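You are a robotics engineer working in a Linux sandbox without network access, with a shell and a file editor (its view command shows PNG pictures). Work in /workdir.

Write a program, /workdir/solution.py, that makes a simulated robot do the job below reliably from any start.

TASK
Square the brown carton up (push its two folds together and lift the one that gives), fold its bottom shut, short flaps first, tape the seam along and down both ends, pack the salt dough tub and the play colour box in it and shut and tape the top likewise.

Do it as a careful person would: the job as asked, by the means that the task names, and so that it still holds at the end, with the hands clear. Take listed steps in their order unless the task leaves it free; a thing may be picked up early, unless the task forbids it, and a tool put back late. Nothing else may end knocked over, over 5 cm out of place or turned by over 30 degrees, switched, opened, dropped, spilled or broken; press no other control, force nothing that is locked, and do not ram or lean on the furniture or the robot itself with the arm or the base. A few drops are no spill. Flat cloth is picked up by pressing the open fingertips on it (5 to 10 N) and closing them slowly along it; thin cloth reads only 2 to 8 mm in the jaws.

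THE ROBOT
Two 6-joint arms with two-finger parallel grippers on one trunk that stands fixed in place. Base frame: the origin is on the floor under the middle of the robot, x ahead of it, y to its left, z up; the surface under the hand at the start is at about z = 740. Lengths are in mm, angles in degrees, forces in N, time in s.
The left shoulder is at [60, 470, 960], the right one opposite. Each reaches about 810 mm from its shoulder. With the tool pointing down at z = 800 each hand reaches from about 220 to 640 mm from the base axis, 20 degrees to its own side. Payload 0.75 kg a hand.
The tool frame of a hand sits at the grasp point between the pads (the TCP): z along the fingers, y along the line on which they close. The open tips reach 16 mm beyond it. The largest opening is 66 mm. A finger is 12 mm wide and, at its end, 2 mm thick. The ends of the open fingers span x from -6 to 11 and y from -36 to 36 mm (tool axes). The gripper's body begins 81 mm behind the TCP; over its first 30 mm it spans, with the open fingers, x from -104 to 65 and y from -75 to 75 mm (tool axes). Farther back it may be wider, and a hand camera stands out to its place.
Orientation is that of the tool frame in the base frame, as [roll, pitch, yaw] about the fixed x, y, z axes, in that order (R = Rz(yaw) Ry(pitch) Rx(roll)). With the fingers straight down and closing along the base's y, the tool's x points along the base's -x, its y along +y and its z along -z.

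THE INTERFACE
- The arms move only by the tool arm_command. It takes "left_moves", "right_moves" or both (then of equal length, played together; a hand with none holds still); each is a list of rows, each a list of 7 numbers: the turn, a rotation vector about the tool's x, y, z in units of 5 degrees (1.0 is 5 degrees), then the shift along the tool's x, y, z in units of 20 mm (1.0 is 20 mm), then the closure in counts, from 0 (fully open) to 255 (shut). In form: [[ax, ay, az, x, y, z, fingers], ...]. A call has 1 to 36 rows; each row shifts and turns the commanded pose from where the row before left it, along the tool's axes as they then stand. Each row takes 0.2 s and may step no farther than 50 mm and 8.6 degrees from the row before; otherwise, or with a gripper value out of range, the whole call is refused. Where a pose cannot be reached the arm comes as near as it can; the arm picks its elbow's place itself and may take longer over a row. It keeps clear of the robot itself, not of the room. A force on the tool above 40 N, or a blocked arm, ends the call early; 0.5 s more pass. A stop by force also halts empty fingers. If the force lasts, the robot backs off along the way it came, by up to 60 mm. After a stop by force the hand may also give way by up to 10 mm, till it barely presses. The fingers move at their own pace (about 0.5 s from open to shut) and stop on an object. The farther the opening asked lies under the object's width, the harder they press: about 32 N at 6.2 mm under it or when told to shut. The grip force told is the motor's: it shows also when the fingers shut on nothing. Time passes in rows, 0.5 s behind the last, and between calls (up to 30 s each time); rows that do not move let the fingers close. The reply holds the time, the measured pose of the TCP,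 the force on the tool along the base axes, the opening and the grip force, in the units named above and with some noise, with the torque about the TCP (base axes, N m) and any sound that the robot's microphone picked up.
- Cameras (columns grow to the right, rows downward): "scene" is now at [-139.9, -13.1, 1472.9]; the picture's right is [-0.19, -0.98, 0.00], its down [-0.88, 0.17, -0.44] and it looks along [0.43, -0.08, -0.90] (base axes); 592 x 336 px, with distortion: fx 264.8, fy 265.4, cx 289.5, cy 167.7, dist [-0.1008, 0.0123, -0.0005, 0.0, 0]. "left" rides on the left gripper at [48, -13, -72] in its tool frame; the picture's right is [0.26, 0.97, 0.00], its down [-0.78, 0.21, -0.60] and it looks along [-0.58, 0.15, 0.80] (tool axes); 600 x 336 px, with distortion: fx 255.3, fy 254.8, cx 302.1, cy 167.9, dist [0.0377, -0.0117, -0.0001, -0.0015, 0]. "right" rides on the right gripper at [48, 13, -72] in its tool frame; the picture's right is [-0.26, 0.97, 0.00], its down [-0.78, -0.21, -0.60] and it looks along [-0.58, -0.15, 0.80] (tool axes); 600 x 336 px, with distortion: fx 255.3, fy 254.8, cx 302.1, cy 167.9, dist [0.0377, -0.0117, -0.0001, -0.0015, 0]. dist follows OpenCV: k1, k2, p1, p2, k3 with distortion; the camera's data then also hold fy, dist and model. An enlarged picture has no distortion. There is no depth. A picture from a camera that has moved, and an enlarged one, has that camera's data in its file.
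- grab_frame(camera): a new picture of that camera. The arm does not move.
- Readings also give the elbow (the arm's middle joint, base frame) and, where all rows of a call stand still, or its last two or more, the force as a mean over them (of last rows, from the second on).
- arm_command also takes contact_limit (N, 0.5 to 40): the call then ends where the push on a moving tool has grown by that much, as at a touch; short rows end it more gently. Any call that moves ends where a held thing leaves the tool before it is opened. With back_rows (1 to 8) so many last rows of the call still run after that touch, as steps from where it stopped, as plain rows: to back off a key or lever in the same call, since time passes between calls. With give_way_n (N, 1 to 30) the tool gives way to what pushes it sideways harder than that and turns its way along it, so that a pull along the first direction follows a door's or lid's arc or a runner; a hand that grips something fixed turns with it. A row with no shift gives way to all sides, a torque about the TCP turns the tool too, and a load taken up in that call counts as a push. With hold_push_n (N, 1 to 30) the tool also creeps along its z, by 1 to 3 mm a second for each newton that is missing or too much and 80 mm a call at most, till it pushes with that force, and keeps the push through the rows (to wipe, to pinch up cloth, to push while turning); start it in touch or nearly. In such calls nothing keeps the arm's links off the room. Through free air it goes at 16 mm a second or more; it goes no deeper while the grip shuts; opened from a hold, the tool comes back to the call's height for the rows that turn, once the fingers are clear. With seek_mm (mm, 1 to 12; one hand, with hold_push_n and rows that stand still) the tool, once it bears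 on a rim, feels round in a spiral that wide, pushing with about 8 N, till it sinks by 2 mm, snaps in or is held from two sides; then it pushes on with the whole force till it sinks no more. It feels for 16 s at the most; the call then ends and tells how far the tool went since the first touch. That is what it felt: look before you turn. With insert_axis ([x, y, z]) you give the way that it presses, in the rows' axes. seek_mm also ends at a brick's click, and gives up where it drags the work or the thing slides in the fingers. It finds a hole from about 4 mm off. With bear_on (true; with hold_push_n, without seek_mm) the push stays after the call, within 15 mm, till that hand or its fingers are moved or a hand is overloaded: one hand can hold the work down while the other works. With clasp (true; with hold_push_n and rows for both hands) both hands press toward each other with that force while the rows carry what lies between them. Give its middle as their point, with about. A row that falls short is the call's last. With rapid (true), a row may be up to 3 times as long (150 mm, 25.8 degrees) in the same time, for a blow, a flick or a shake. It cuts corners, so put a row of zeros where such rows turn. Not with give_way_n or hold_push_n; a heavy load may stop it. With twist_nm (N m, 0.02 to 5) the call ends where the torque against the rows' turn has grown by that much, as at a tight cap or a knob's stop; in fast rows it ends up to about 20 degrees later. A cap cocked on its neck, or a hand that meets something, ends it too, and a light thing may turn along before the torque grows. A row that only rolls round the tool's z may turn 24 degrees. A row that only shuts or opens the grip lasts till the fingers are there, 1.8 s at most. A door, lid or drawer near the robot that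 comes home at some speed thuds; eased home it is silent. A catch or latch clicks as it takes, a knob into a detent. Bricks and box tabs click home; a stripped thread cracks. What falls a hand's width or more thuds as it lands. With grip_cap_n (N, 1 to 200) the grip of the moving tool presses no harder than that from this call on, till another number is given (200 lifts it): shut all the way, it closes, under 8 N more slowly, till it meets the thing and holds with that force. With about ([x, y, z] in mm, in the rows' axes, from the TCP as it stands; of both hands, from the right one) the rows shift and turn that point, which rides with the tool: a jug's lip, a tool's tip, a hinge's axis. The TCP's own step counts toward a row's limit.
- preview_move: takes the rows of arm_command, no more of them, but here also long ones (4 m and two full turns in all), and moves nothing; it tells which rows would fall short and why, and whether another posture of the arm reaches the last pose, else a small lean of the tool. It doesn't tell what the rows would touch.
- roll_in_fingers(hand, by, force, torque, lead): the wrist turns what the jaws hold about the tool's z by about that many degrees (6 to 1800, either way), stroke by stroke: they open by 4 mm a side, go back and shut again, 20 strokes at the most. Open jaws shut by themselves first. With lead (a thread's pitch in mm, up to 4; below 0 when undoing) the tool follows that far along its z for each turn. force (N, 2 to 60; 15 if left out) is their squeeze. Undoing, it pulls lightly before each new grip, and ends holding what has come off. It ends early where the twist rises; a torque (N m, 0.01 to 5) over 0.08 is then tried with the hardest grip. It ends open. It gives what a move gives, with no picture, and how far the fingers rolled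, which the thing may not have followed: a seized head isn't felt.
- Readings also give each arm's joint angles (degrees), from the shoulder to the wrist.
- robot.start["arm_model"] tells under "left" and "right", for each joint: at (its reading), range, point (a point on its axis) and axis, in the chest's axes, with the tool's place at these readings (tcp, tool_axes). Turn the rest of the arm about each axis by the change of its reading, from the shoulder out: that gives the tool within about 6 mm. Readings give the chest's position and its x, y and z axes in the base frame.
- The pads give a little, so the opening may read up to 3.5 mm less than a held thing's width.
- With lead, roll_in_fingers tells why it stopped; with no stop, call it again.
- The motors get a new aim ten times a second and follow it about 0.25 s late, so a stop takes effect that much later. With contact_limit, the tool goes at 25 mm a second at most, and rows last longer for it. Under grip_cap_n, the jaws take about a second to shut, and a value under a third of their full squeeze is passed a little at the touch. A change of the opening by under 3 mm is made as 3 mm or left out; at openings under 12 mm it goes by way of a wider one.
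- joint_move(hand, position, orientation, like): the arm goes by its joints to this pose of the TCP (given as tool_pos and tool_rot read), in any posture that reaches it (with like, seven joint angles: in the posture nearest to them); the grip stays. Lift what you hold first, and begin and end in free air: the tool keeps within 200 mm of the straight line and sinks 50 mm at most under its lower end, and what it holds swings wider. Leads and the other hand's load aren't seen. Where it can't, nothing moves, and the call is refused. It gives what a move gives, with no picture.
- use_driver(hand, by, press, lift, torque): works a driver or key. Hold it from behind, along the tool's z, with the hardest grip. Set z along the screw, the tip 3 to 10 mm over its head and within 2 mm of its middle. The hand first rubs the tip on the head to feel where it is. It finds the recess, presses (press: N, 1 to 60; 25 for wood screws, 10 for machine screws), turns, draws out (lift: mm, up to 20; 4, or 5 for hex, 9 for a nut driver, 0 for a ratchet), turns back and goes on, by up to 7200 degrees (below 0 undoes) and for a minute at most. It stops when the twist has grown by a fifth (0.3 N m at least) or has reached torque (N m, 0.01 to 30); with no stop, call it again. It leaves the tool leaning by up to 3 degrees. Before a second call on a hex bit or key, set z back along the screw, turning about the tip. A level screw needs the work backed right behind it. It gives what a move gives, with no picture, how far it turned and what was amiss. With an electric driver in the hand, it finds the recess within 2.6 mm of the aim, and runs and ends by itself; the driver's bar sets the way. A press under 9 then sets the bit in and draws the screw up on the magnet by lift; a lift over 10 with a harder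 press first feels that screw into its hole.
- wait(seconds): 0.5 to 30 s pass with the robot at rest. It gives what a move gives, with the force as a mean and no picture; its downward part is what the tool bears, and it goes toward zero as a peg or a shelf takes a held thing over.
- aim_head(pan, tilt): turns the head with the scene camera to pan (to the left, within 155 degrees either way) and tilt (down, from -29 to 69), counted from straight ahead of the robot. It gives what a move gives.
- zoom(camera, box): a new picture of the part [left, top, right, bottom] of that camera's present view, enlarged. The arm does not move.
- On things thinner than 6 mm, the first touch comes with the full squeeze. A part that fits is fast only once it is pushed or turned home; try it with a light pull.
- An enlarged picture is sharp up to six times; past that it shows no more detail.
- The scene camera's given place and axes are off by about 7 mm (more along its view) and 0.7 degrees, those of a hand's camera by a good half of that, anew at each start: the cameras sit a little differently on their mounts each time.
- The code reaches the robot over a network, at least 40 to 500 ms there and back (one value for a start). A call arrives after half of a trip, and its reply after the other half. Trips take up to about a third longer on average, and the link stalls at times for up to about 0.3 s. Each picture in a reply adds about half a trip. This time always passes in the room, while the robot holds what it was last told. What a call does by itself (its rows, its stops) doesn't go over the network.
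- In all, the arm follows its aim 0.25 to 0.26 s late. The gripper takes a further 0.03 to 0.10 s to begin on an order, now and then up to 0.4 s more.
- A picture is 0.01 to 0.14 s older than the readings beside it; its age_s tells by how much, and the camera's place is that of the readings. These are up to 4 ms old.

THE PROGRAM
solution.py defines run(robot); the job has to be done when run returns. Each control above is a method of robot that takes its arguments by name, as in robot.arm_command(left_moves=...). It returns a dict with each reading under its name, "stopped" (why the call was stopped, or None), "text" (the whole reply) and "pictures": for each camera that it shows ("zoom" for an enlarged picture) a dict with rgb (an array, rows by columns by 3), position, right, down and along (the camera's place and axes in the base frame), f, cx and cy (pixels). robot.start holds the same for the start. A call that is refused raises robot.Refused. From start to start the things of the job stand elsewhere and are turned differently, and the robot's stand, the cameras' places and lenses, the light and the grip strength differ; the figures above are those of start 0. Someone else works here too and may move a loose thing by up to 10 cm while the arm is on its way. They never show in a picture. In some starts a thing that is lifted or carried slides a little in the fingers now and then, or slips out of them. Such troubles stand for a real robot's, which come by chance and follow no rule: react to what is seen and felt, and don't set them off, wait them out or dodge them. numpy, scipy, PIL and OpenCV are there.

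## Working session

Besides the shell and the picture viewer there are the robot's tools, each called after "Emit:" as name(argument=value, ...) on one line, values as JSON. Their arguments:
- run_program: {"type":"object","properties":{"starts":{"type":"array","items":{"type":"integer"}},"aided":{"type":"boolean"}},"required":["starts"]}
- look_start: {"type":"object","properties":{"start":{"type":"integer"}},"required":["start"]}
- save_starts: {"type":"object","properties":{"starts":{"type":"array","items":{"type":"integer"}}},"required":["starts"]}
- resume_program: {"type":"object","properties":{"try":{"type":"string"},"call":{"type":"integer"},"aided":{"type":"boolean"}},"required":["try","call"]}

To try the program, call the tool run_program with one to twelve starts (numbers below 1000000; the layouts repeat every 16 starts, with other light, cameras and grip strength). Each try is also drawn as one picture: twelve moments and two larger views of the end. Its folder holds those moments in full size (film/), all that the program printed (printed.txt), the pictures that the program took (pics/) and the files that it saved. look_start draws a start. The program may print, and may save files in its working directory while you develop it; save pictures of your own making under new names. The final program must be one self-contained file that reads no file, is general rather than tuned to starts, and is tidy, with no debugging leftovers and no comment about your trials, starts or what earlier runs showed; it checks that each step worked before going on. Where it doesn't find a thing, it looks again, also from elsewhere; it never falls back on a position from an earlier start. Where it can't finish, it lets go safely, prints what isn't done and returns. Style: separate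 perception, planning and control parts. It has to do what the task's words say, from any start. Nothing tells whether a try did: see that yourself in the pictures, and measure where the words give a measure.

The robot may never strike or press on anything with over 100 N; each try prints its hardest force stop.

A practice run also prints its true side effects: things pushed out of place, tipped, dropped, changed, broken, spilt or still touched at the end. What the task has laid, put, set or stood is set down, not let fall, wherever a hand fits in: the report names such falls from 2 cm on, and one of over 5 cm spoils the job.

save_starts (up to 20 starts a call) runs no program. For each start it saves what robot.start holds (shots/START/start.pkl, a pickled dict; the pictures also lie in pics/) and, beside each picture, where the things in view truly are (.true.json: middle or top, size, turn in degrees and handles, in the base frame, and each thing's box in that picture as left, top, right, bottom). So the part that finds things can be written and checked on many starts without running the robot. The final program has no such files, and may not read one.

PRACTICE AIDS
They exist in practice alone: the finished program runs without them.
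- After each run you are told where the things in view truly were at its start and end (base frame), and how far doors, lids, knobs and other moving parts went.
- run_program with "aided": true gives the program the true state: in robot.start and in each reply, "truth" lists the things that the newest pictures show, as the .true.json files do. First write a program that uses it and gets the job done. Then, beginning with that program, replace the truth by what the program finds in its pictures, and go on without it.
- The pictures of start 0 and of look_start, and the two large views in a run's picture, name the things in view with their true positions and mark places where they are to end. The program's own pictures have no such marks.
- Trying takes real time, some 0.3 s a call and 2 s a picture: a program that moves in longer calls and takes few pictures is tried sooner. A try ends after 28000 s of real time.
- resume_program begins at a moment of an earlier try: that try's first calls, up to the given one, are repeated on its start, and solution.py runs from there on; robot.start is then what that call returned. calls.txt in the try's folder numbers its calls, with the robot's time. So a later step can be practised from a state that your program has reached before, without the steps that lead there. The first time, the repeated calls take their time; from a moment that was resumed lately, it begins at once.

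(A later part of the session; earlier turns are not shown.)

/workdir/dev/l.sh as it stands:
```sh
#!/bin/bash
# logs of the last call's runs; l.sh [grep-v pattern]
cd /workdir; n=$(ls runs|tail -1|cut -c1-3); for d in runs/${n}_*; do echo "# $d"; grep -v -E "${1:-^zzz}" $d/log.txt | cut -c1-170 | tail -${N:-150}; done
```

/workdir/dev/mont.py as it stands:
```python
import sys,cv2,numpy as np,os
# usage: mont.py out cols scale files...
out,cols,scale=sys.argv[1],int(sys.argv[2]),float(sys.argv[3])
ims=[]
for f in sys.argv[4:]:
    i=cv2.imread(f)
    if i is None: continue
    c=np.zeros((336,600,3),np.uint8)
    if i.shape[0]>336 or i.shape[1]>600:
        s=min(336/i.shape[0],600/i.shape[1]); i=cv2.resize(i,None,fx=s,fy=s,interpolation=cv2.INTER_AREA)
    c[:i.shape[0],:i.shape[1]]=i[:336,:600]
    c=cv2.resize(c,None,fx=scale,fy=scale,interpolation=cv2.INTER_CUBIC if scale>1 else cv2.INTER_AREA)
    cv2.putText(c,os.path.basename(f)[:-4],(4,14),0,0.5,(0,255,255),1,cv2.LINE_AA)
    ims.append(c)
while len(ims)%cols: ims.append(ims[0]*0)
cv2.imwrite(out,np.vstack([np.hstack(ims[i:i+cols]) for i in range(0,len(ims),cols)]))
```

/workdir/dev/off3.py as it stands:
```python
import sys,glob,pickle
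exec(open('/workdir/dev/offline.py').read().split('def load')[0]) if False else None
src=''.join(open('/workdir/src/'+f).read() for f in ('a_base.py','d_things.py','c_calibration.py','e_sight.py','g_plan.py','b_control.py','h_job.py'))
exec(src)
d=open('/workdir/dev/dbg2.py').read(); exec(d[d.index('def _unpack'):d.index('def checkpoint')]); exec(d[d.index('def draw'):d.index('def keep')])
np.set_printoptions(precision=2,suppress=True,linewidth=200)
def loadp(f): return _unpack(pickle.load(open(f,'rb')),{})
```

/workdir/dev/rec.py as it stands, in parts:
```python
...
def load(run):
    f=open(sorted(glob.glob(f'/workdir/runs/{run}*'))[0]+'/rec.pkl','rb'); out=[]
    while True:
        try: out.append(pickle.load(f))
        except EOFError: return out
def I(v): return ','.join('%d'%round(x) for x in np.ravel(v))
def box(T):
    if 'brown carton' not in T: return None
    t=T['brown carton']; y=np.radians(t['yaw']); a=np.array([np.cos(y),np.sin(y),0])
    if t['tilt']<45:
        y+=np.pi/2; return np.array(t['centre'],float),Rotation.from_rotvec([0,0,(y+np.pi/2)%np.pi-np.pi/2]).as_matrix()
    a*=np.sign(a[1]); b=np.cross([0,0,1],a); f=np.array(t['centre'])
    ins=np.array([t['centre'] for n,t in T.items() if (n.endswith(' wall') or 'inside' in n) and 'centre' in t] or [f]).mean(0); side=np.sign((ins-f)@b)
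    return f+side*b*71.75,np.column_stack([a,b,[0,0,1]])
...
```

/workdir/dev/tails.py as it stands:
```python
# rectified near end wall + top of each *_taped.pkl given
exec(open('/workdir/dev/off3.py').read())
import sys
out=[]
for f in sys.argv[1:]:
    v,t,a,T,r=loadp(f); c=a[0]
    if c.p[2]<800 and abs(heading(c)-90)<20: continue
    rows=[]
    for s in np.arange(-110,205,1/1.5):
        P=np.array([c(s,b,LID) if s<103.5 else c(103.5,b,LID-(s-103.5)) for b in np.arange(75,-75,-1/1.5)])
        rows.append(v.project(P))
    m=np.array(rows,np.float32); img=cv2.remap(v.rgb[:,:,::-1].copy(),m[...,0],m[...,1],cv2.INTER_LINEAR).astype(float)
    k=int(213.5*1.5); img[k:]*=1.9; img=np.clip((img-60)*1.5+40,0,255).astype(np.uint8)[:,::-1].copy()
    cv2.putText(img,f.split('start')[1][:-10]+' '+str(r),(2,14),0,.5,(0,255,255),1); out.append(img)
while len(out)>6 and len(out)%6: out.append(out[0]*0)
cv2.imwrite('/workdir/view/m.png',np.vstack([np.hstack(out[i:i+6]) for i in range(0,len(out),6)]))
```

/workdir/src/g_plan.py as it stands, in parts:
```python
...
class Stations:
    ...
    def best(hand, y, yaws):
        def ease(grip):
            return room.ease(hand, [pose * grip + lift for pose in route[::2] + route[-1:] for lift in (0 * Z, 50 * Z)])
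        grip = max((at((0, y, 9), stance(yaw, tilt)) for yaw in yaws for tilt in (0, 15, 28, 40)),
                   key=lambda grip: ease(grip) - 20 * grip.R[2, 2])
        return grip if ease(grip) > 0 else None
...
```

```bash
cd /workdir; N=70 dev/l.sh '^   ! |^   T  | see |held|G true|== ck [1-4] '
```

```text
# runs/133_start11
stations [400. -80.] [ 350. -115.] [345.  30.] edge 236.0
   122 BACK OFF ('check_hold:1436', ('the play colour box is not in the hand',))
   T back [ 403 -195    0] bw=178 t0
CRASH Failed('the play colour box cannot be moved out of the way') [('make_room', 1478), ('park', 1474), ('persist', 1319)]
   T crash [ 403 -195    0] bw=178 t0
# runs/133_start12
== ck 5 call 135 t=178
   146 fit carton [ 340.6 -107.3  136.8    7.4] ('true', array([ 339.7, -106.3,  859. ,  135. ]))
== ck 6 call 147 t=204
   170 fit carton [ 341.8 -119.2  133.8    4.3] ('true', array([ 342.5, -115.1,  859. ,  133. ]))
   T short [ 335 -118  859  131] lbf=86 t90
== ck 7 call 216 t=312
   217 fit carton [ 336.  -117.7  136.9    5.4] ('true', array([ 337.5, -117.1,  859. ,  133. ]))
   275 lay_tape True [(160, 90)]
   286 fit carton [ 337.2 -117.2  135.7    5.3] ('true', array([ 337.5, -116.1,  859. ,  133. ]))
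   287 taped True
   T taped [ 337 -116  859  133]  t90
== ck 8 call 313 t=496
   314 fit carton [ 337.4 -117.4  135.6    5.9] ('true', array([ 337.5, -116.1,  859. ,  133. ]))
   337 fit carton [366.7 -33.8  91.7  -0.1] ('true', array([368.7, -29.5, 859. ,  92. ]))
   362 fit carton [342.5 -36.2  91.8   1.2] ('true', array([343.7, -31.5, 859. ,  92. ]))
   388 fit carton [335.  -38.1  92.3  -0.5] ('true', array([335.3, -33.5, 790. ,  92. ]))
   389 taped False
   T taped [335 -34 790  92]  t90
   390 fit carton [333.3 -37.9  92.7  -2.1] ('true', array([335.3, -33.5, 790. ,  92. ]))
== ck 9 call 391 t=604
   392 fit carton [332.8 -37.5  92.3  -2.6] ('true', array([335.3, -33.5, 790. ,  92. ]))
   401 fit carton [342.9  32.9  86.2  -4.7] ('true', array([345.3,  36.5, 790. ,  88. ]))
   411 fit carton [342.5  32.7  86.5  -4.5] ('true', array([345.3,  36.5, 790. ,  88. ]))
   424 fit carton [342.6  32.2  87.2  -3.8] ('true', array([345.3,  36.5, 790. ,  88. ]))
   425 inside True (array([ 42.1, -15.2, -11. ]), 0)
== ck 10 call 426 t=655
   427 fit carton [343.1  32.4  86.8  -4.3] ('true', array([345.3,  36.5, 790. ,  88. ]))
   438 fit carton [343.   32.7  86.2  -4.9] ('true', array([345.3,  36.5, 790. ,  88. ]))
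   451 fit carton [342.5  32.6  86.7  -4.8] ('true', array([345.3,  36.5, 790. ,  88. ]))
   452 inside True (array([ -2.3,  -4.8, -21. ]), 0)
== ck 11 call 453 t=695
   454 fit carton [342.5  32.5  87.1  -3.8] ('true', array([345.3,  36.5, 790. ,  88. ]))
   465 fit carton [ 343.7 -111.4  135.1    2.6] ('true', array([ 345.5, -109.9,  790. ,  133. ]))
== ck 12 call 466 t=717
   493 fit carton [ 345.3 -114.6  135.6    1.7] ('true', array([ 346.5, -112.9,  790. ,  133. ]))
   T short [ 345 -112  790  133] ltf=86 t90
== ck 13 call 539 t=828
   540 fit carton [ 335.7 -118.7  138.9    2.3] ('true', array([ 340.4, -116.8,  790. ,  134. ]))
   598 lay_tape True [(-107, 30), (123, 10)]
   609 fit carton [ 339.4 -117.2  134.5    1.3] ('true', array([ 339.5, -114.9,  790. ,  133. ]))
   610 taped False
   T taped [ 340 -115  790  133]  t90
   611 fit carton [ 339.  -117.4  134.5    0.8] ('true', array([ 339.5, -114.9,  790. ,  133. ]))
   618 fit carton [ 339.3 -119.4  137.3    2.2] ('true', array([ 341.4, -118.8,  790. ,  134. ]))
   659 BACK OFF ('roll_on_top:1885', ('the roller has left the seam',))
   T back [ 342 -119  790  134]  t90
   674 fit carton [ 340.3 -119.7  134.7    1.1] ('true', array([ 342.4, -118.8,  790. ,  134. ]))
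   681 fit carton [ 340.7 -123.2  138.1    2.4] ('true', array([ 343.4, -121.8,  790. ,  134. ]))
   722 BACK OFF ('roll_on_top:1885', ('the roller has left the seam',))
   T back [ 343 -122  790  134]  t90
   737 fit carton [ 342.6 -123.   134.9    1.1] ('true', array([ 343.4, -121.8,  790. ,  134. ]))
   744 fit carton [ 342.4 -126.3  138.5    2.4] ('true', array([ 344.4, -124.8,  790. ,  134. ]))
   804 lay_tape True [(-107, 30), (-107, 30)]
   815 fit carton [ 344.3 -126.4  135.     1.1] ('true', array([ 345.4, -124.8,  790. ,  134. ]))
   816 taped False
   T taped [ 345 -125  790  134]  t90
   817 fit carton [ 343.9 -126.1  134.8    1.1] ('true', array([ 345.4, -124.8,  790. ,  134. ]))
   824 fit carton [ 344.2 -129.4  138.2    2.2] ('true', array([ 346.4, -127.8,  790. ,  134. ]))
   879 lay_tape True [(-107, 30)]
   890 fit carton [ 345.2 -129.   135.4    1.5] ('true', array([ 346.4, -127.8,  790. ,  134. ]))
   891 taped False
   T taped [ 346 -128  790  134]  t90
   892 fit carton [ 345.5 -129.2  135.     1.9] ('true', array([ 346.4, -127.8,  790. ,  134. ]))
   899 fit carton [ 345.5 -131.7  138.1    2.2] ('true', array([ 347.4, -129.8,  790. ,  134. ]))
   956 lay_tape True [(-107, 30)]
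   967 fit carton [ 347.7 -133.   134.9    0.4] ('true', array([ 348.4, -130.8,  790. ,  134. ]))
   968 taped False
   T taped [ 348 -131  790  134]  t90
CRASH Failed('the tape does not hold') [('<lambda>', 2069), ('tape', 1957), ('persist', 1319)]
   T crash [ 348 -131  790  134]  t90
# runs/133_start13
stations [400. -80.] [ 350. -115.] [345.  30.] edge 232.0
   136 fit tube [418.3 -85.2  -4.8  -5.5] ('true', array([419., -82.,  -6.]))
   160 lift_fold 2 6 -> up
   177 fit tube [419.  -80.8  -4.7  92.1] ('true', array([420., -77.,  -4.]))
== ck 5 call 178 t=238
   191 fit carton [ 344.9 -107.8  136.     8.4] ('true', array([ 343.7, -102.3,  859. ,  135. ]))
== ck 6 call 192 t=266
   217 fit carton [ 340.3 -119.9  136.8    8.5] ('true', array([ 338.8, -114.4,  859. ,  136. ]))
   T short [ 334 -122  860  133]  t90
== ck 7 call 267 t=379
   268 fit carton [ 336.5 -117.1  141.2    5.4] ('true', array([ 340. , -112.7,  859. ,  138. ]))
   328 lay_tape True [(160, 90)]
   341 fit carton [ 337.3 -117.6  139.6    4.4] ('true', array([ 341. , -114.7,  859. ,  138. ]))
   342 taped True
   T taped [ 341 -115  859  138]  t90
   locate tape gun none
   locate tape gun none
   locate tape gun none
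   locate tape gun none
CRASH Failed('the tape gun is not to be seen') [('<lambda>', 2066), ('tape', 1958), ('tidy_gun', 1836), ('persist', 1315), ('attempt', 1832), ('find', 1393)]
   T crash [ 341 -115  859  138]  t90
```

```bash
cd /workdir; python3 dev/tails.py runs/133_start12/*_taped.pkl runs/133_start13/*_taped.pkl; cat runs/133_start11/log.txt | grep -v '^   T' | cut -c1-140 | tail -45
```

```text
== ck 1 call 43 t=65
   45 see carton S [ 401.6 -193.2    1.4]  err [-1.4  1.8  1.4]
   47 see gun S [ 445.  -564.8    9.5]  err [ 3.   6.2 -0.5]
   49 see tub S [414.4  78.6   0. ]  err [ 0.4 -0.4  0. ]
   51 see box S [517.6 -39.5   3.6]  err [-1.4  0.5 -1.4]
stations [400. -80.] [ 350. -115.] [345.  30.] edge 236.0
== ck 2 call 58 t=71
   59 see tub S [414.   78.6   0. ]  err [-0.  -0.4  0. ]
   61 see tub H [414.8  78.4   0. ]  err [ 0.8 -0.6  0. ]
   76 see tub S [475.6 198.9   0. ]  err [-0.4 -0.1 -0. ]
   77 see box S [516.8 -39.3   3.6]  err [-2.2  0.7 -1.4]
   79 see box H [513.1 -39.7   3.8]  err [-5.9  0.3 -1.2]
   94 see box S [313.4   1.7   2.5]  err [-1.6  0.7 -0.5]
   96 see box H [311.7   0.8   2.9]  err [-3.3 -0.2 -0.1]
   114 see box S [316.8  -6.1   2.2]  err [-1.2  0.9 -0.8]
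   116 see box H [315.   -7.    2.8]  err [-3.   0.  -0.2]
   122 BACK OFF ('check_hold:1436', ('the play colour box is not in the hand',))
   128 see box S [395.4 -54.6   2. ]  err [ 1.4 -2.6 -1. ]
   130 see box H [392.4 -52.8   2.6]  err [-1.6 -0.8 -0.4]
   148 see box S [304.7   8.5  91.2]  err [-1.3  0.5  0.2]
   150 see box H [305.6   7.6  90.7]  err [-0.4 -0.4 -0.3]
   167 see box S [306.2   4.   90.4]  err [-0.8  0.  -0.6]
   169 see box H [306.8   1.7  90.8]  err [-0.2 -2.3 -0.2]
   185 see box S [311.3  -5.9  90. ]  err [-1.7  0.1  0. ]
   187 see box H [312.5  -6.5  90.4]  err [-0.5 -0.5  0.4]
CRASH Failed('the play colour box cannot be moved out of the way') [('make_room', 1478), ('park', 1474), ('persist', 1319)]
```

View /workdir/view/m.png

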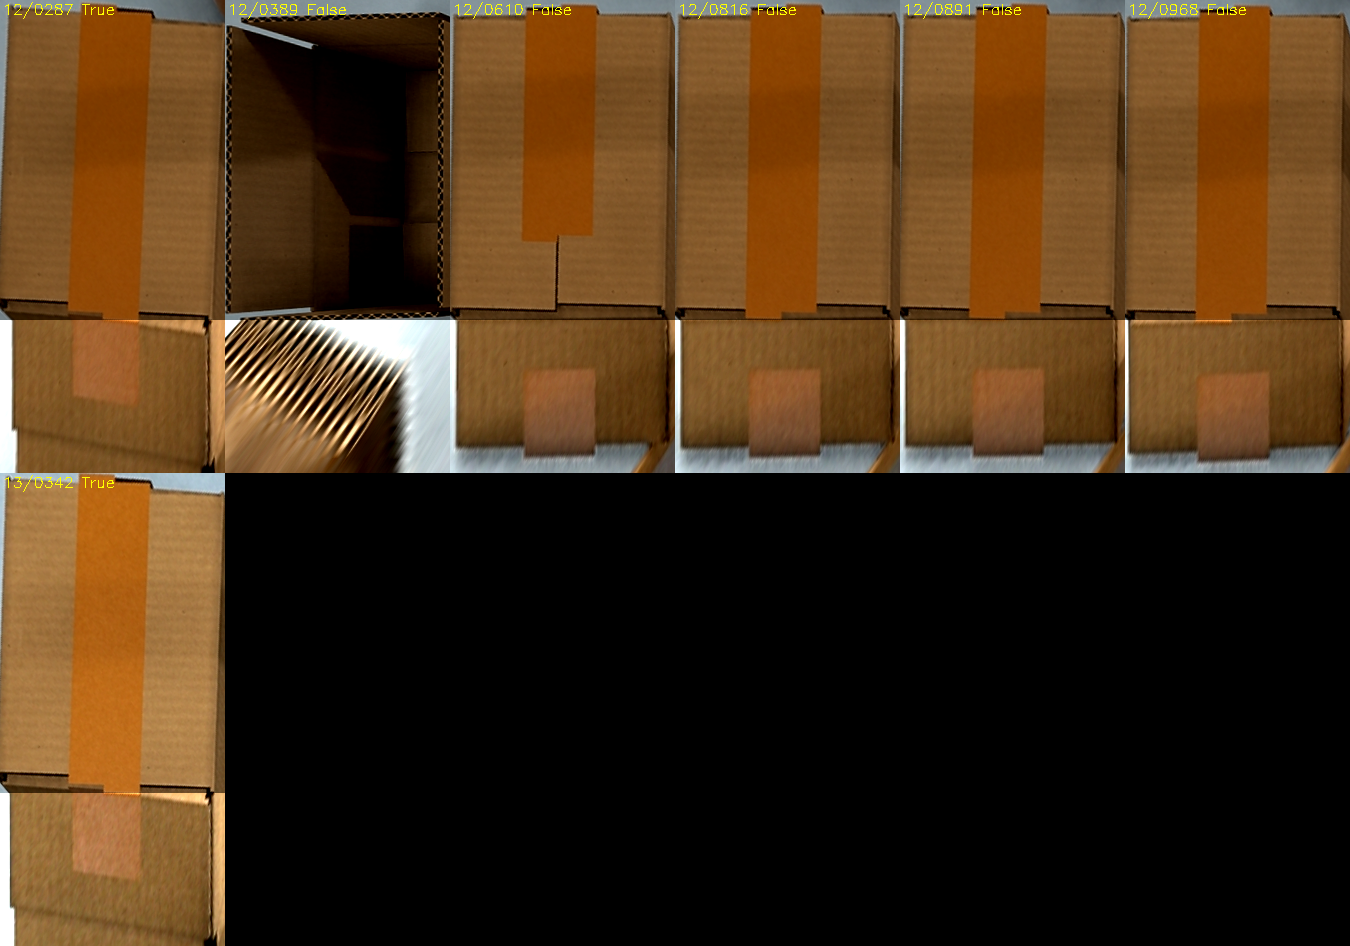

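```bash
cd /workdir && cat > dev/pass.py <<'E'
"""pass.py run first last: taping rows in the believed carton's frame"""
import sys; sys.path.insert(0,'/workdir/dev')
from rec import *
run,a,b=sys.argv[1],int(sys.argv[2]),int(sys.argv[3])
for r in load(run):
    if not a<=r['n']<=b or not r['hold'] or r['name']!='arm_command': continue
    p0,R0=r['carton']; m=r['arms']['right']; l=r['arms']['left']; hp,hR=r['hold']; K=lambda p,R:R0.T@(p+R@hR.T@(np.array([141.5,-50.5,0])-hp)-p0)
    lean=lambda R:np.degrees(np.arcsin(-(R@hR.T)[:,0]@R0[:,0]))
    s=f"{r['n']} {r['stack'][1 if r['stack'][0].startswith('roll:') else 0][:13]} aim{I(K(m['ap'],m['aR']))}/{lean(m['aR']):.0f} p{I((R0.T@m['push'])[::2])} est{I(K(m['p'],m['R']))}/{lean(m['R']):.0f} F{I(R0.T@m['F'])} M{-R0[:,1]@m['T']:.2f} dq{I((m['qm']-m['qa'])[3:])} o{m['op']:.1f} L{I(R0.T@(l['p']+l['R'][:,2]*16-p0))} F{I(R0.T@l['F'])}"
    g=r['truth'].get('red tape gun')
    if g:
        c=np.array(g['centre']); h=np.array(g['handles'][0]); d=R0.T@(c-h); s+=f" G{I(R0.T@(c-p0))}/{np.degrees(np.arctan2(-d[0],-d[2]))+11:.0f}"
    print(s,r['heard'][:5],'STOP' if r['stopped'] else '')
E
python3 dev/pass.py 133_start12 556 598; grep -E "held|G true" runs/133_start12/log.txt | head -8
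```

```text
556 catch_tape:18 aim-131,0,-5/-18 p0,0 est-131,3,-5/-18 F-1,-1,0 M-0.11 dq0,0,0 o21.6 L69,-5,53 F4,3,20 G-222,4,120/3  
557 catch_tape:18 aim-131,0,-5/-18 p0,0 est-131,0,-5/-18 F6,8,-3 M-0.06 dq0,0,0 o21.6 L69,-5,53 F3,3,20 G-223,2,118/3  
558 catch_tape:18 aim-116,0,-5/-18 p4,0 est-115,-2,-5/-19 F-11,-8,-5 M-0.52 dq0,0,1 o21.8 L69,-5,53 F4,3,20 G-210,3,117/4  
559 catch_tape:18 aim-115,0,-2/-18 p7,0 est-105,0,-3/-20 F-6,0,-10 M-0.81 dq0,0,3 o22.8 L69,-5,53 F1,6,23 G-204,3,117/6  rip 
560 catch_tape:18 aim-108,0,30/-18 p7,0 est-104,0,28/-19 F-6,-1,-12 M-1.05 dq0,0,2 o22.8 L69,-5,53 F2,6,22 G-203,2,149/7  snap 
561 tape_far_edge aim-106,0,41/-18 p6,0 est-103,-1,39/-19 F-6,1,-11 M-0.95 dq0,0,1 o22.8 L69,-5,53 F1,6,23 G-202,2,161/7  rip 
562 tape_far_edge aim-106,0,45/-18 p6,0 est-104,-1,43/-19 F-6,-1,-11 M-0.95 dq0,0,1 o22.8 L69,-5,53 F2,6,23 G-202,2,165/8  
563 tape_far_edge aim-106,0,49/-18 p6,0 est-103,-1,47/-19 F-7,-1,-11 M-0.96 dq0,0,2 o22.8 L69,-5,53 F3,6,23 G-202,2,169/8  
564 tape_far_edge aim-106,0,53/-18 p6,0 est-99,-3,57/-19 F-4,0,-7 M-0.58 dq0,0,2 o22.8 L69,-5,53 F1,5,21 G-199,1,178/7  rip 
565 tape_far_edge aim-111,0,63/-12 p3,0 est-97,-3,63/-14 F-7,-9,-3 M0.08 dq1,0,2 o21.8 L68,-5,53 F7,1,20 G-181,-1,192/8  
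566 tape_far_edge aim-85,0,65/-4 p1,0 est-79,-2,64/-5 F-6,-10,-2 M0.17 dq1,0,1 o21.8 L69,-5,53 F6,1,19 G-141,0,204/16  
567 tape_far_edge aim-85,0,55/2 p1,-4 est-81,-4,58/1 F-3,-7,4 M0.26 dq1,0,0 o21.8 L69,-5,53 F6,1,19 G-127,1,203/23  rip 
568 tape_far_edge aim-85,0,58/8 p1,-12 est-81,-2,58/7 F-3,-4,5 M0.14 dq1,0,0 o21.6 L68,-5,53 F6,1,19 G-112,1,206/28  
569 roll_on_top:1 aim-55,0,58/8 p2,-12 est-50,0,58/7 F-3,-5,6 M0.01 dq0,0,1 o21.6 L68,-5,53 F2,4,21 G-80,3,207/28  rip 
570 roll_on_top:1 aim-30,0,58/8 p2,-12 est-24,0,58/7 F-2,-3,6 M0.08 dq0,0,1 o21.6 L68,-5,53 F3,4,21 G-55,4,207/28  rip 
571 make_way:1892 aim-30,0,58/8 p2,-12 est-23,0,58/7 F-1,-3,6 M0.10 dq0,0,1 o21.6 L81,-27,100 F-10,6,-2 G-54,4,206/28  
572 make_way:1894 aim-30,0,58/8 p2,-12 est-23,0,58/7 F-2,-3,6 M0.08 dq0,0,1 o21.6 L-1,-46,68 F13,-2,1 G-54,4,207/28  
573 make_way:1895 aim-30,0,58/8 p2,-12 est-23,0,58/7 F-1,-3,6 M0.10 dq0,0,1 o21.6 L0,-53,66 F-14,2,-4 G-54,4,207/28  
574 make_way:1895 aim-30,0,58/8 p2,-12 est-23,0,58/7 F-1,-3,6 M0.09 dq0,0,1 o21.6 L-1,-52,69 F-6,0,-5 G-54,4,207/28  
575 make_way:1895 aim-30,0,58/8 p2,-12 est-23,0,58/7 F-2,-3,5 M0.06 dq0,0,1 o21.6 L0,-51,70 F5,-1,1 G-54,4,207/28  
576 make_way:1898 aim-30,0,58/8 p2,-12 est-23,0,58/7 F-1,-3,5 M0.07 dq0,0,1 o21.6 L3,-51,51 F-3,1,8 G-53,4,207/28  
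577 make_way:1898 aim-30,0,58/8 p2,-12 est-23,0,58/7 F-1,-3,5 M0.04 dq0,0,1 o21.6 L4,-50,51 F-3,1,18 G-53,4,206/28  
578 roll_on_top:1 aim10,0,58/8 p2,-12 est16,-2,58/7 F-3,1,6 M0.07 dq0,0,1 o21.6 L3,-51,51 F-2,-1,18 G-14,2,207/28  rip, 
579 roll_on_top:1 aim50,0,58/14 p2,-12 est56,-3,59/13 F-4,4,3 M-0.09 dq0,0,1 o21.6 L3,-51,51 F-2,0,20 G42,2,209/34  rip 
580 roll_on_top:1 aim80,0,59/26 p2,-11 est87,-3,58/25 F-7,4,2 M-0.35 dq0,0,2 o21.8 L3,-51,51 F-1,0,20 G103,4,209/47  
581 roll_on_top:1 aim84,0,58/44 p2,-7 est92,-2,56/43 F-9,6,1 M-0.34 dq0,0,1 o21.8 L3,-51,51 F-1,0,19 G153,5,197/66  
582 roll_on_top:1 aim88,0,56/58 p2,-7 est97,-2,54/57 F-10,6,2 M-0.55 dq0,0,2 o22.1 L3,-51,51 F-1,0,19 G189,6,176/81  
583 tape_seam:190 aim102,0,54/58 p2,-8 est116,6,37/56 F-11,8,-4 M0.17 dq1,-1,3 o21.8 L3,-51,51 F0,-1,18 G207,12,158/77  
584 tape_near_end aim116,0,48/60 p1,0 est120,4,43/59 F-13,7,-4 M0.55 dq1,0,0 o21.8 L3,-51,51 F2,-1,19 G219,9,157/80  
585 tape_near_end aim120,0,39/60 p0,0 est121,3,34/60 F-11,7,-3 M0.30 dq1,0,0 o21.8 L3,-51,51 F-2,1,20 G220,8,149/81  
586 tape_near_end aim120,0,39/60 p0,0 est121,0,37/60 F-6,5,-3 M0.34 dq0,0,0 o21.8 L3,-51,51 F-2,1,20 G220,6,151/81  
587 tape_near_end aim120,0,39/60 p0,0 est119,1,40/60 F-8,7,-3 M0.43 dq0,1,-1 o21.8 L3,-51,51 F-1,0,19 G219,6,153/81  
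588 tape_near_end aim114,0,41/60 p-3,0 est107,-1,41/61 F15,-9,-7 M0.59 dq0,0,-1 o21.8 L3,-51,51 F-5,1,20 G208,3,152/80  
589 tape_near_end aim105,0,47/60 p-6,0 est99,-1,47/61 F17,-9,-7 M0.96 dq0,0,-1 o23.0 L5,-49,51 F-1,-1,20 G201,1,154/76  
590 tape_near_end aim97,0,51/60 p-6,0 est97,-1,51/60 F17,-8,-6 M1.12 dq0,0,-1 o23.5 L5,-49,51 F-1,1,20 G198,4,158/75  
591 tape_near_end aim97,0,24/60 p-6,0 est96,-1,27/61 F6,0,1 M1.13 dq0,0,-1 o23.5 L5,-48,51 F-1,0,19 G197,5,133/75  
592 tape_near_end aim97,0,4/60 p-6,0 est96,-2,5/61 F5,1,0 M1.15 dq0,0,-1 o23.5 L5,-48,51 F-1,1,20 G197,4,112/75  
593 lay_tape:1940 aim124,0,10/58 p0,0 est121,-2,12/58 F-13,8,-3 M0.35 dq0,0,-1 o23.5 L4,-49,51 F0,1,21 G218,5,122/73  snap 
594 lay_tape:1940 aim150,0,25/48 p0,0 est149,-1,25/48 F14,-9,-7 M0.23 dq0,0,0 o23.5 L4,-49,51 F0,1,20 G225,6,150/63  
595 lay_tape:1940 aim160,0,90/30 p0,0 est157,-1,90/31 F12,-9,-2 M0.12 dq0,0,0 o22.3 L4,-49,51 F0,1,20 G191,3,234/48  
596 lay_tape:1942 aim160,0,90/30 p0,0 est157,0,90/31 F10,-7,-4 M0.16 dq0,0,0 o22.3 L41,-183,137 F-13,0,-2 G190,2,234/48  
597 rest:1401 aim160,0,90/30 p0,0 est157,0,90/31 F10,-7,-3 M0.16 dq0,0,0 o22.3 L41,-183,140 F1,1,-5 G190,2,234/48  
598 rest:1402 aim160,0,90/30 p0,0 est156,0,90/31 F9,-6,-3 M0.14 dq0,0,0 o22.3 L306,-342,199 F-8,-1,1 G190,3,234/48  
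   held z [66.9 -2.8 51.9]
   held tip[-46. -18.  -5.] beta 50 play -0 twist -0
   G true tip[-42. -20.  -5.] beta 48 play 0 twist 1 op 21.6 q [  8.  -3.  94.  -0.  89. -38.]
   held tip[-49. -18.  -4.] beta 61 play -0 twist -0
   G true tip[-45. -20.  -4.] beta 59 play 1 twist 2 op 21.8 q [  8.  -3.  94.   0.  89. -38.]
   held tip[-44. -18.  -5.] beta 50 play -0 twist -0
   G true tip[-42. -20.  -4.] beta 48 play 0 twist 2 op 21.6 q [  8.  -3.  94.   0.  89. -37.]
   held tip[-45. -18.  -5.] beta 51 play -0 twist -0
```

```bash
cd /workdir && cat > dev/pass.py <<'E'
"""pass.py run first last: taping rows; aim/est in the believed carton's frame, true roller in the true carton's frame"""
import sys; sys.path.insert(0,'/workdir/dev')
from rec import *
from scipy.optimize import least_squares
def unit(v): return v/np.linalg.norm(v)
def true_gun(g,Rt):
    c=np.array(g['centre']); h=np.array(g['handles'][0]); best=None
    for s in (1,-1):
        y=Rt[:,1]*s; x=unit(c-h); x=unit(x-y*(x@y)); R0=np.column_stack([x,y,np.cross(x,y)])
        turn=lambda w:Rotation.from_rotvec(np.radians(w)).as_matrix()
        def res(w):
            R=turn(w)@R0
            return np.r_[R@np.array([-93,-18,0])-(h-c),np.degrees(np.arccos(np.clip(R[2,2],-1,1)))-g['tilt'],(R[:,1]-y)*3]
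        r=least_squares(res,np.zeros(3)+.01)
        if best is None or r.cost<best[0]: best=(r.cost,turn(r.x)@R0)
    return c,best[1]
run,a,b=sys.argv[1],int(sys.argv[2]),int(sys.argv[3]); T={}; last=None
for r in load(run):
    if 'brown carton' in r['truth']: T={k:v for k,v in T.items() if 'carton' not in k or 'flap' in k}
    T.update(r['truth'])
    if not a<=r['n']<=b or not r['hold'] or r['name']!='arm_command': continue
    p0,R0=r['carton']; m=r['arms']['right']; l=r['arms']['left']; hp,hR=r['hold']; K=lambda p,R:R0.T@(p+R@hR.T@(np.array([141.5,-50.5,0])-hp)-p0)
    lean=lambda R:np.degrees(np.arcsin(-(R@hR.T)[:,0]@R0[:,0]))
    key=I(K(m['ap'],m['aR'])[::2])+I(m['push'])
    if key==last and not r['heard']: continue
    last=key
    s=f"{r['n']} aim{I(K(m['ap'],m['aR'])[::2])}/{lean(m['aR']):.0f} p{I((R0.T@m['push'])[::2])} est{I(K(m['p'],m['R']))} Fz{m['F'][2]:.0f} M{-R0[:,1]@m['T']:.1f} o{m['op']:.1f}"
    g=r['truth'].get('red tape gun')
    if g:
        c,R=true_gun(g,m['R']); bp,bR=box(T); z=R.T@m['R'][:,2]
        s+=f" true{I(bR.T@(c+R@np.array([141.5,-50.5,0])-bp))}/{np.degrees(np.arcsin(-R[:,0]@bR[:,0])):.0f} side{np.degrees(np.arcsin(-R[:,0]@bR[:,1])):.0f} skew{np.degrees(np.arcsin(R[:,2]@bR[:,0])):.0f} roll{np.degrees(np.arcsin(R[2,2])):.0f} b{np.degrees(np.arctan2(z[0],-z[2])):.0f}"
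    print(s,r['heard'][:5],'STOP' if r['stopped'] else '')
E
python3 dev/pass.py 133_start12 556 596; echo; python3 dev/pass.py 133_start12 640 660;  python3 dev/pass.py 133_start12 775 800
```

```text
556 aim-131,-5/-18 p0,0 est-131,3,-5 Fz0 M-0.1 o21.6 true-128,12,4/-18 side-5 skew-11 roll2 b47  
558 aim-116,-5/-18 p4,0 est-115,-2,-5 Fz-5 M-0.5 o21.8 true-117,3,-1/-18 side-4 skew-4 roll3 b47  
559 aim-115,-2/-18 p7,0 est-105,0,-3 Fz-10 M-0.8 o22.8 true-115,-1,-4/-16 side-3 skew-2 roll3 b49  rip 
560 aim-108,30/-18 p7,0 est-104,0,28 Fz-12 M-1.0 o22.8 true-117,5,26/-14 side-4 skew-7 roll2 b48  snap 
561 aim-106,41/-18 p6,0 est-103,-1,39 Fz-11 M-0.9 o22.8 true-115,-6,37/-14 side-2 skew-0 roll2 b50  rip 
562 aim-106,45/-18 p6,0 est-104,-1,43 Fz-11 M-1.0 o22.8 true-116,0,41/-14 side-3 skew-4 roll2 b48  
563 aim-106,49/-18 p6,0 est-103,-1,47 Fz-11 M-1.0 o22.8 true-116,0,45/-14 side-3 skew-4 roll2 b49  
564 aim-106,53/-18 p6,0 est-99,-3,57 Fz-7 M-0.6 o22.8 true-112,-8,54/-14 side-2 skew-0 roll2 b50  rip 
565 aim-111,63/-12 p3,0 est-97,-3,63 Fz-3 M0.1 o21.8 true-95,-1,68/-14 side-3 skew-4 roll2 b48  
566 aim-85,65/-4 p1,0 est-79,-2,64 Fz-2 M0.2 o21.8 true-76,6,69/-5 side-3 skew-7 roll2 b48  
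567 aim-85,55/2 p1,-4 est-81,-4,58 Fz4 M0.3 o21.8 true-76,0,62/1 side-1 skew-4 roll1 b48  rip 
568 aim-85,58/8 p1,-12 est-81,-2,58 Fz5 M0.1 o21.6 true-74,2,61/6 side-0 skew-6 roll1 b49  
569 aim-55,58/8 p2,-12 est-50,0,58 Fz6 M0.0 o21.6 true-44,6,62/7 side-1 skew-4 roll1 b49  rip 
570 aim-30,58/8 p2,-12 est-24,0,58 Fz6 M0.1 o21.6 true-18,9,62/6 side-1 skew-3 roll1 b49  rip 
578 aim10,58/8 p2,-12 est16,-2,58 Fz6 M0.1 o21.6 true20,11,62/6 side-0 skew-5 roll1 b49  rip, 
579 aim50,58/14 p2,-12 est56,-3,59 Fz3 M-0.1 o21.6 true60,13,61/12 side1 skew-4 roll0 b49  rip 
580 aim80,59/26 p2,-11 est87,-3,58 Fz2 M-0.3 o21.8 true87,18,61/25 side2 skew-5 roll-0 b49  
581 aim84,58/44 p2,-7 est92,-2,56 Fz1 M-0.3 o21.8 true89,21,61/44 side4 skew-5 roll-0 b49  
582 aim88,56/58 p2,-7 est97,-2,54 Fz2 M-0.5 o22.1 true92,20,61/59 side5 skew-5 roll-1 b49  
583 aim102,54/58 p2,-8 est116,6,37 Fz-4 M0.2 o21.8 true118,31,36/54 side4 skew-5 roll0 b49  
584 aim116,48/60 p1,0 est120,4,43 Fz-4 M0.6 o21.8 true124,29,40/58 side4 skew-6 roll1 b50  
585 aim120,39/60 p0,0 est121,3,34 Fz-3 M0.3 o21.8 true123,28,33/58 side4 skew-6 roll1 b50  
588 aim114,41/60 p-3,0 est107,-1,41 Fz-7 M0.6 o21.8 true113,23,36/58 side4 skew-5 roll1 b49  
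589 aim105,47/60 p-6,0 est99,-1,47 Fz-7 M1.0 o23.0 true115,19,31/54 side5 skew-8 roll2 b51  
590 aim97,51/60 p-6,0 est97,-1,51 Fz-6 M1.1 o23.5 true113,20,34/53 side5 skew-6 roll0 b50  
591 aim97,24/60 p-6,0 est96,-1,27 Fz1 M1.1 o23.5 true113,21,8/53 side4 skew-5 roll-1 b50  
592 aim97,4/60 p-6,0 est96,-2,5 Fz0 M1.1 o23.5 true114,19,-13/52 side5 skew-5 roll-1 b50  
593 aim124,10/58 p0,0 est121,-2,12 Fz-3 M0.4 o23.5 true139,23,-6/50 side4 skew-4 roll-2 b49  snap 
594 aim150,25/48 p0,0 est149,-1,25 Fz-7 M0.2 o23.5 true170,28,11/40 side3 skew-4 roll-1 b49  
595 aim160,90/30 p0,0 est157,-1,90 Fz-2 M0.1 o22.3 true174,20,86/25 side5 skew-8 roll-2 b53  

640 aim-105,45/-18 p6,0 est-102,0,43 Fz-11 M-1.0 o22.8 true-117,8,41/-13 side-5 skew-6 roll3 b48  
641 aim-105,49/-18 p6,0 est-102,0,47 Fz-10 M-1.0 o22.8 true-117,7,45/-13 side-4 skew-6 roll3 b48  
642 aim-105,53/-18 p6,0 est-100,-2,55 Fz-6 M-0.7 o22.8 true-115,7,53/-13 side-4 skew-6 roll3 b48  rip 
643 aim-105,57/-18 p6,0 est-90,-3,62 Fz-9 M-0.2 o22.6 true-95,-2,63/-17 side-3 skew-2 roll3 b49  
644 aim-111,67/-12 p3,0 est-98,-2,68 Fz-4 M0.0 o21.8 true-95,-6,72/-13 side-2 skew-0 roll2 b50  
645 aim-85,69/-4 p1,0 est-78,-2,69 Fz-2 M0.1 o21.8 true-77,1,74/-4 side-2 skew-3 roll2 b49  
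646 aim-85,55/2 p0,-4 est-79,-2,57 Fz2 M0.3 o21.8 true-77,-3,61/1 side-1 skew0 roll1 b50  rip 
647 aim-85,57/8 p1,-12 est-79,-1,57 Fz6 M0.1 o21.6 true-74,0,62/7 side-1 skew-3 roll1 b50  
648 aim-55,57/8 p2,-12 est-48,-1,57 Fz6 M0.1 o21.6 true-43,4,62/7 side-1 skew-3 roll1 b50  rip 
649 aim-30,57/8 p2,-12 est-21,1,58 Fz3 M0.1 o21.6 true-16,7,62/7 side-1 skew-3 roll1 b50  rip 
655 aim10,58/8 p2,-12 est16,-1,58 Fz3 M0.1 o21.6 true20,11,61/7 side-1 skew-4 roll2 b49  rip, 
656 aim50,58/14 p2,-12 est56,-2,58 Fz3 M-0.0 o21.6 true61,10,62/13 side-0 skew-2 roll1 b50  rip 
657 aim80,58/26 p2,-11 est89,-2,58 Fz2 M-0.3 o21.8 true92,14,62/25 side0 skew-3 roll1 b50  rip, 
658 aim84,58/44 p2,-7 est105,2,52 Fz-2 M0.3 o21.8 true108,19,54/42 side2 skew-3 roll1 b50  
659 aim88,52/58 p2,-7 est107,4,37 Fz-3 M0.7 o21.8 true115,24,34/53 side1 skew-2 roll1 b49  
775 aim-85,57/8 p1,-12 est-80,-2,57 Fz6 M0.1 o21.6 true-74,1,62/6 side-1 skew-4 roll1 b50  rip 
776 aim-55,57/8 p2,-12 est-49,-1,57 Fz6 M0.1 o21.6 true-43,7,62/6 side-1 skew-5 roll2 b49  rip 
777 aim-30,57/8 p2,-12 est-25,1,57 Fz5 M0.0 o21.6 true-20,11,62/7 side-1 skew-6 roll2 b50  rip 
783 aim10,57/8 p2,-12 est14,-2,57 Fz2 M0.0 o21.6 true20,12,62/7 side-1 skew-6 roll2 b50  rip, 
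784 aim50,57/14 p2,-12 est57,-3,58 Fz2 M-0.1 o21.8 true59,12,62/13 side-0 skew-4 roll1 b50  rip 
785 aim80,58/26 p2,-11 est87,-3,58 Fz2 M-0.4 o21.8 true89,12,62/26 side2 skew-4 roll0 b51  rip 
786 aim84,58/44 p2,-7 est96,-3,57 Fz-0 M-0.1 o21.8 true97,16,61/44 side3 skew-4 roll0 b50  
787 aim88,57/58 p2,-7 est109,1,45 Fz-3 M0.6 o21.8 true114,21,43/54 side4 skew-5 roll0 b50  
788 aim102,45/58 p2,-8 est116,1,30 Fz-3 M0.3 o21.8 true122,22,28/54 side3 skew-3 roll-0 b50  
789 aim116,39/60 p1,0 est122,1,36 Fz-3 M0.6 o21.8 true128,22,34/58 side3 skew-4 roll1 b50  
790 aim120,30/60 p0,0 est122,1,28 Fz-3 M0.3 o21.8 true128,24,25/58 side2 skew-4 roll2 b50  
794 aim114,32/60 p-3,0 est107,-1,33 Fz-7 M0.5 o21.8 true115,19,29/58 side3 skew-4 roll1 b50  
795 aim105,38/60 p-6,0 est98,0,39 Fz-8 M0.9 o23.0 true117,15,23/54 side4 skew-6 roll2 b52  
796 aim96,42/60 p-6,0 est95,-1,43 Fz-7 M1.1 o23.5 true114,16,25/53 side4 skew-4 roll-1 b51  
797 aim95,15/60 p-6,0 est95,0,18 Fz0 M0.9 o23.5 true113,16,1/53 side4 skew-4 roll-1 b51  
798 aim95,-5/60 p-6,0 est95,-1,-3 Fz0 M1.1 o23.8 true114,15,-21/53 side4 skew-3 roll-2 b51  
799 aim124,10/58 p0,0 est121,-2,14 Fz-4 M0.4 o23.5 true141,18,-3/51 side3 skew-2 roll-2 b50  
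800 aim150,25/48 p0,0 est147,0,26 Fz-6 M0.2 o23.5 true169,24,14/42 side2 skew-2 roll-1 b50  
```

```bash
cd /workdir && python3 dev/mont.py view/m.png 2 1.15 runs/133_start12/0540_carton.png runs/133_start12/0609_carton.png runs/133_start12/0217_carton.png runs/133_start13/0268_carton.png
```

```text
(no output)
```

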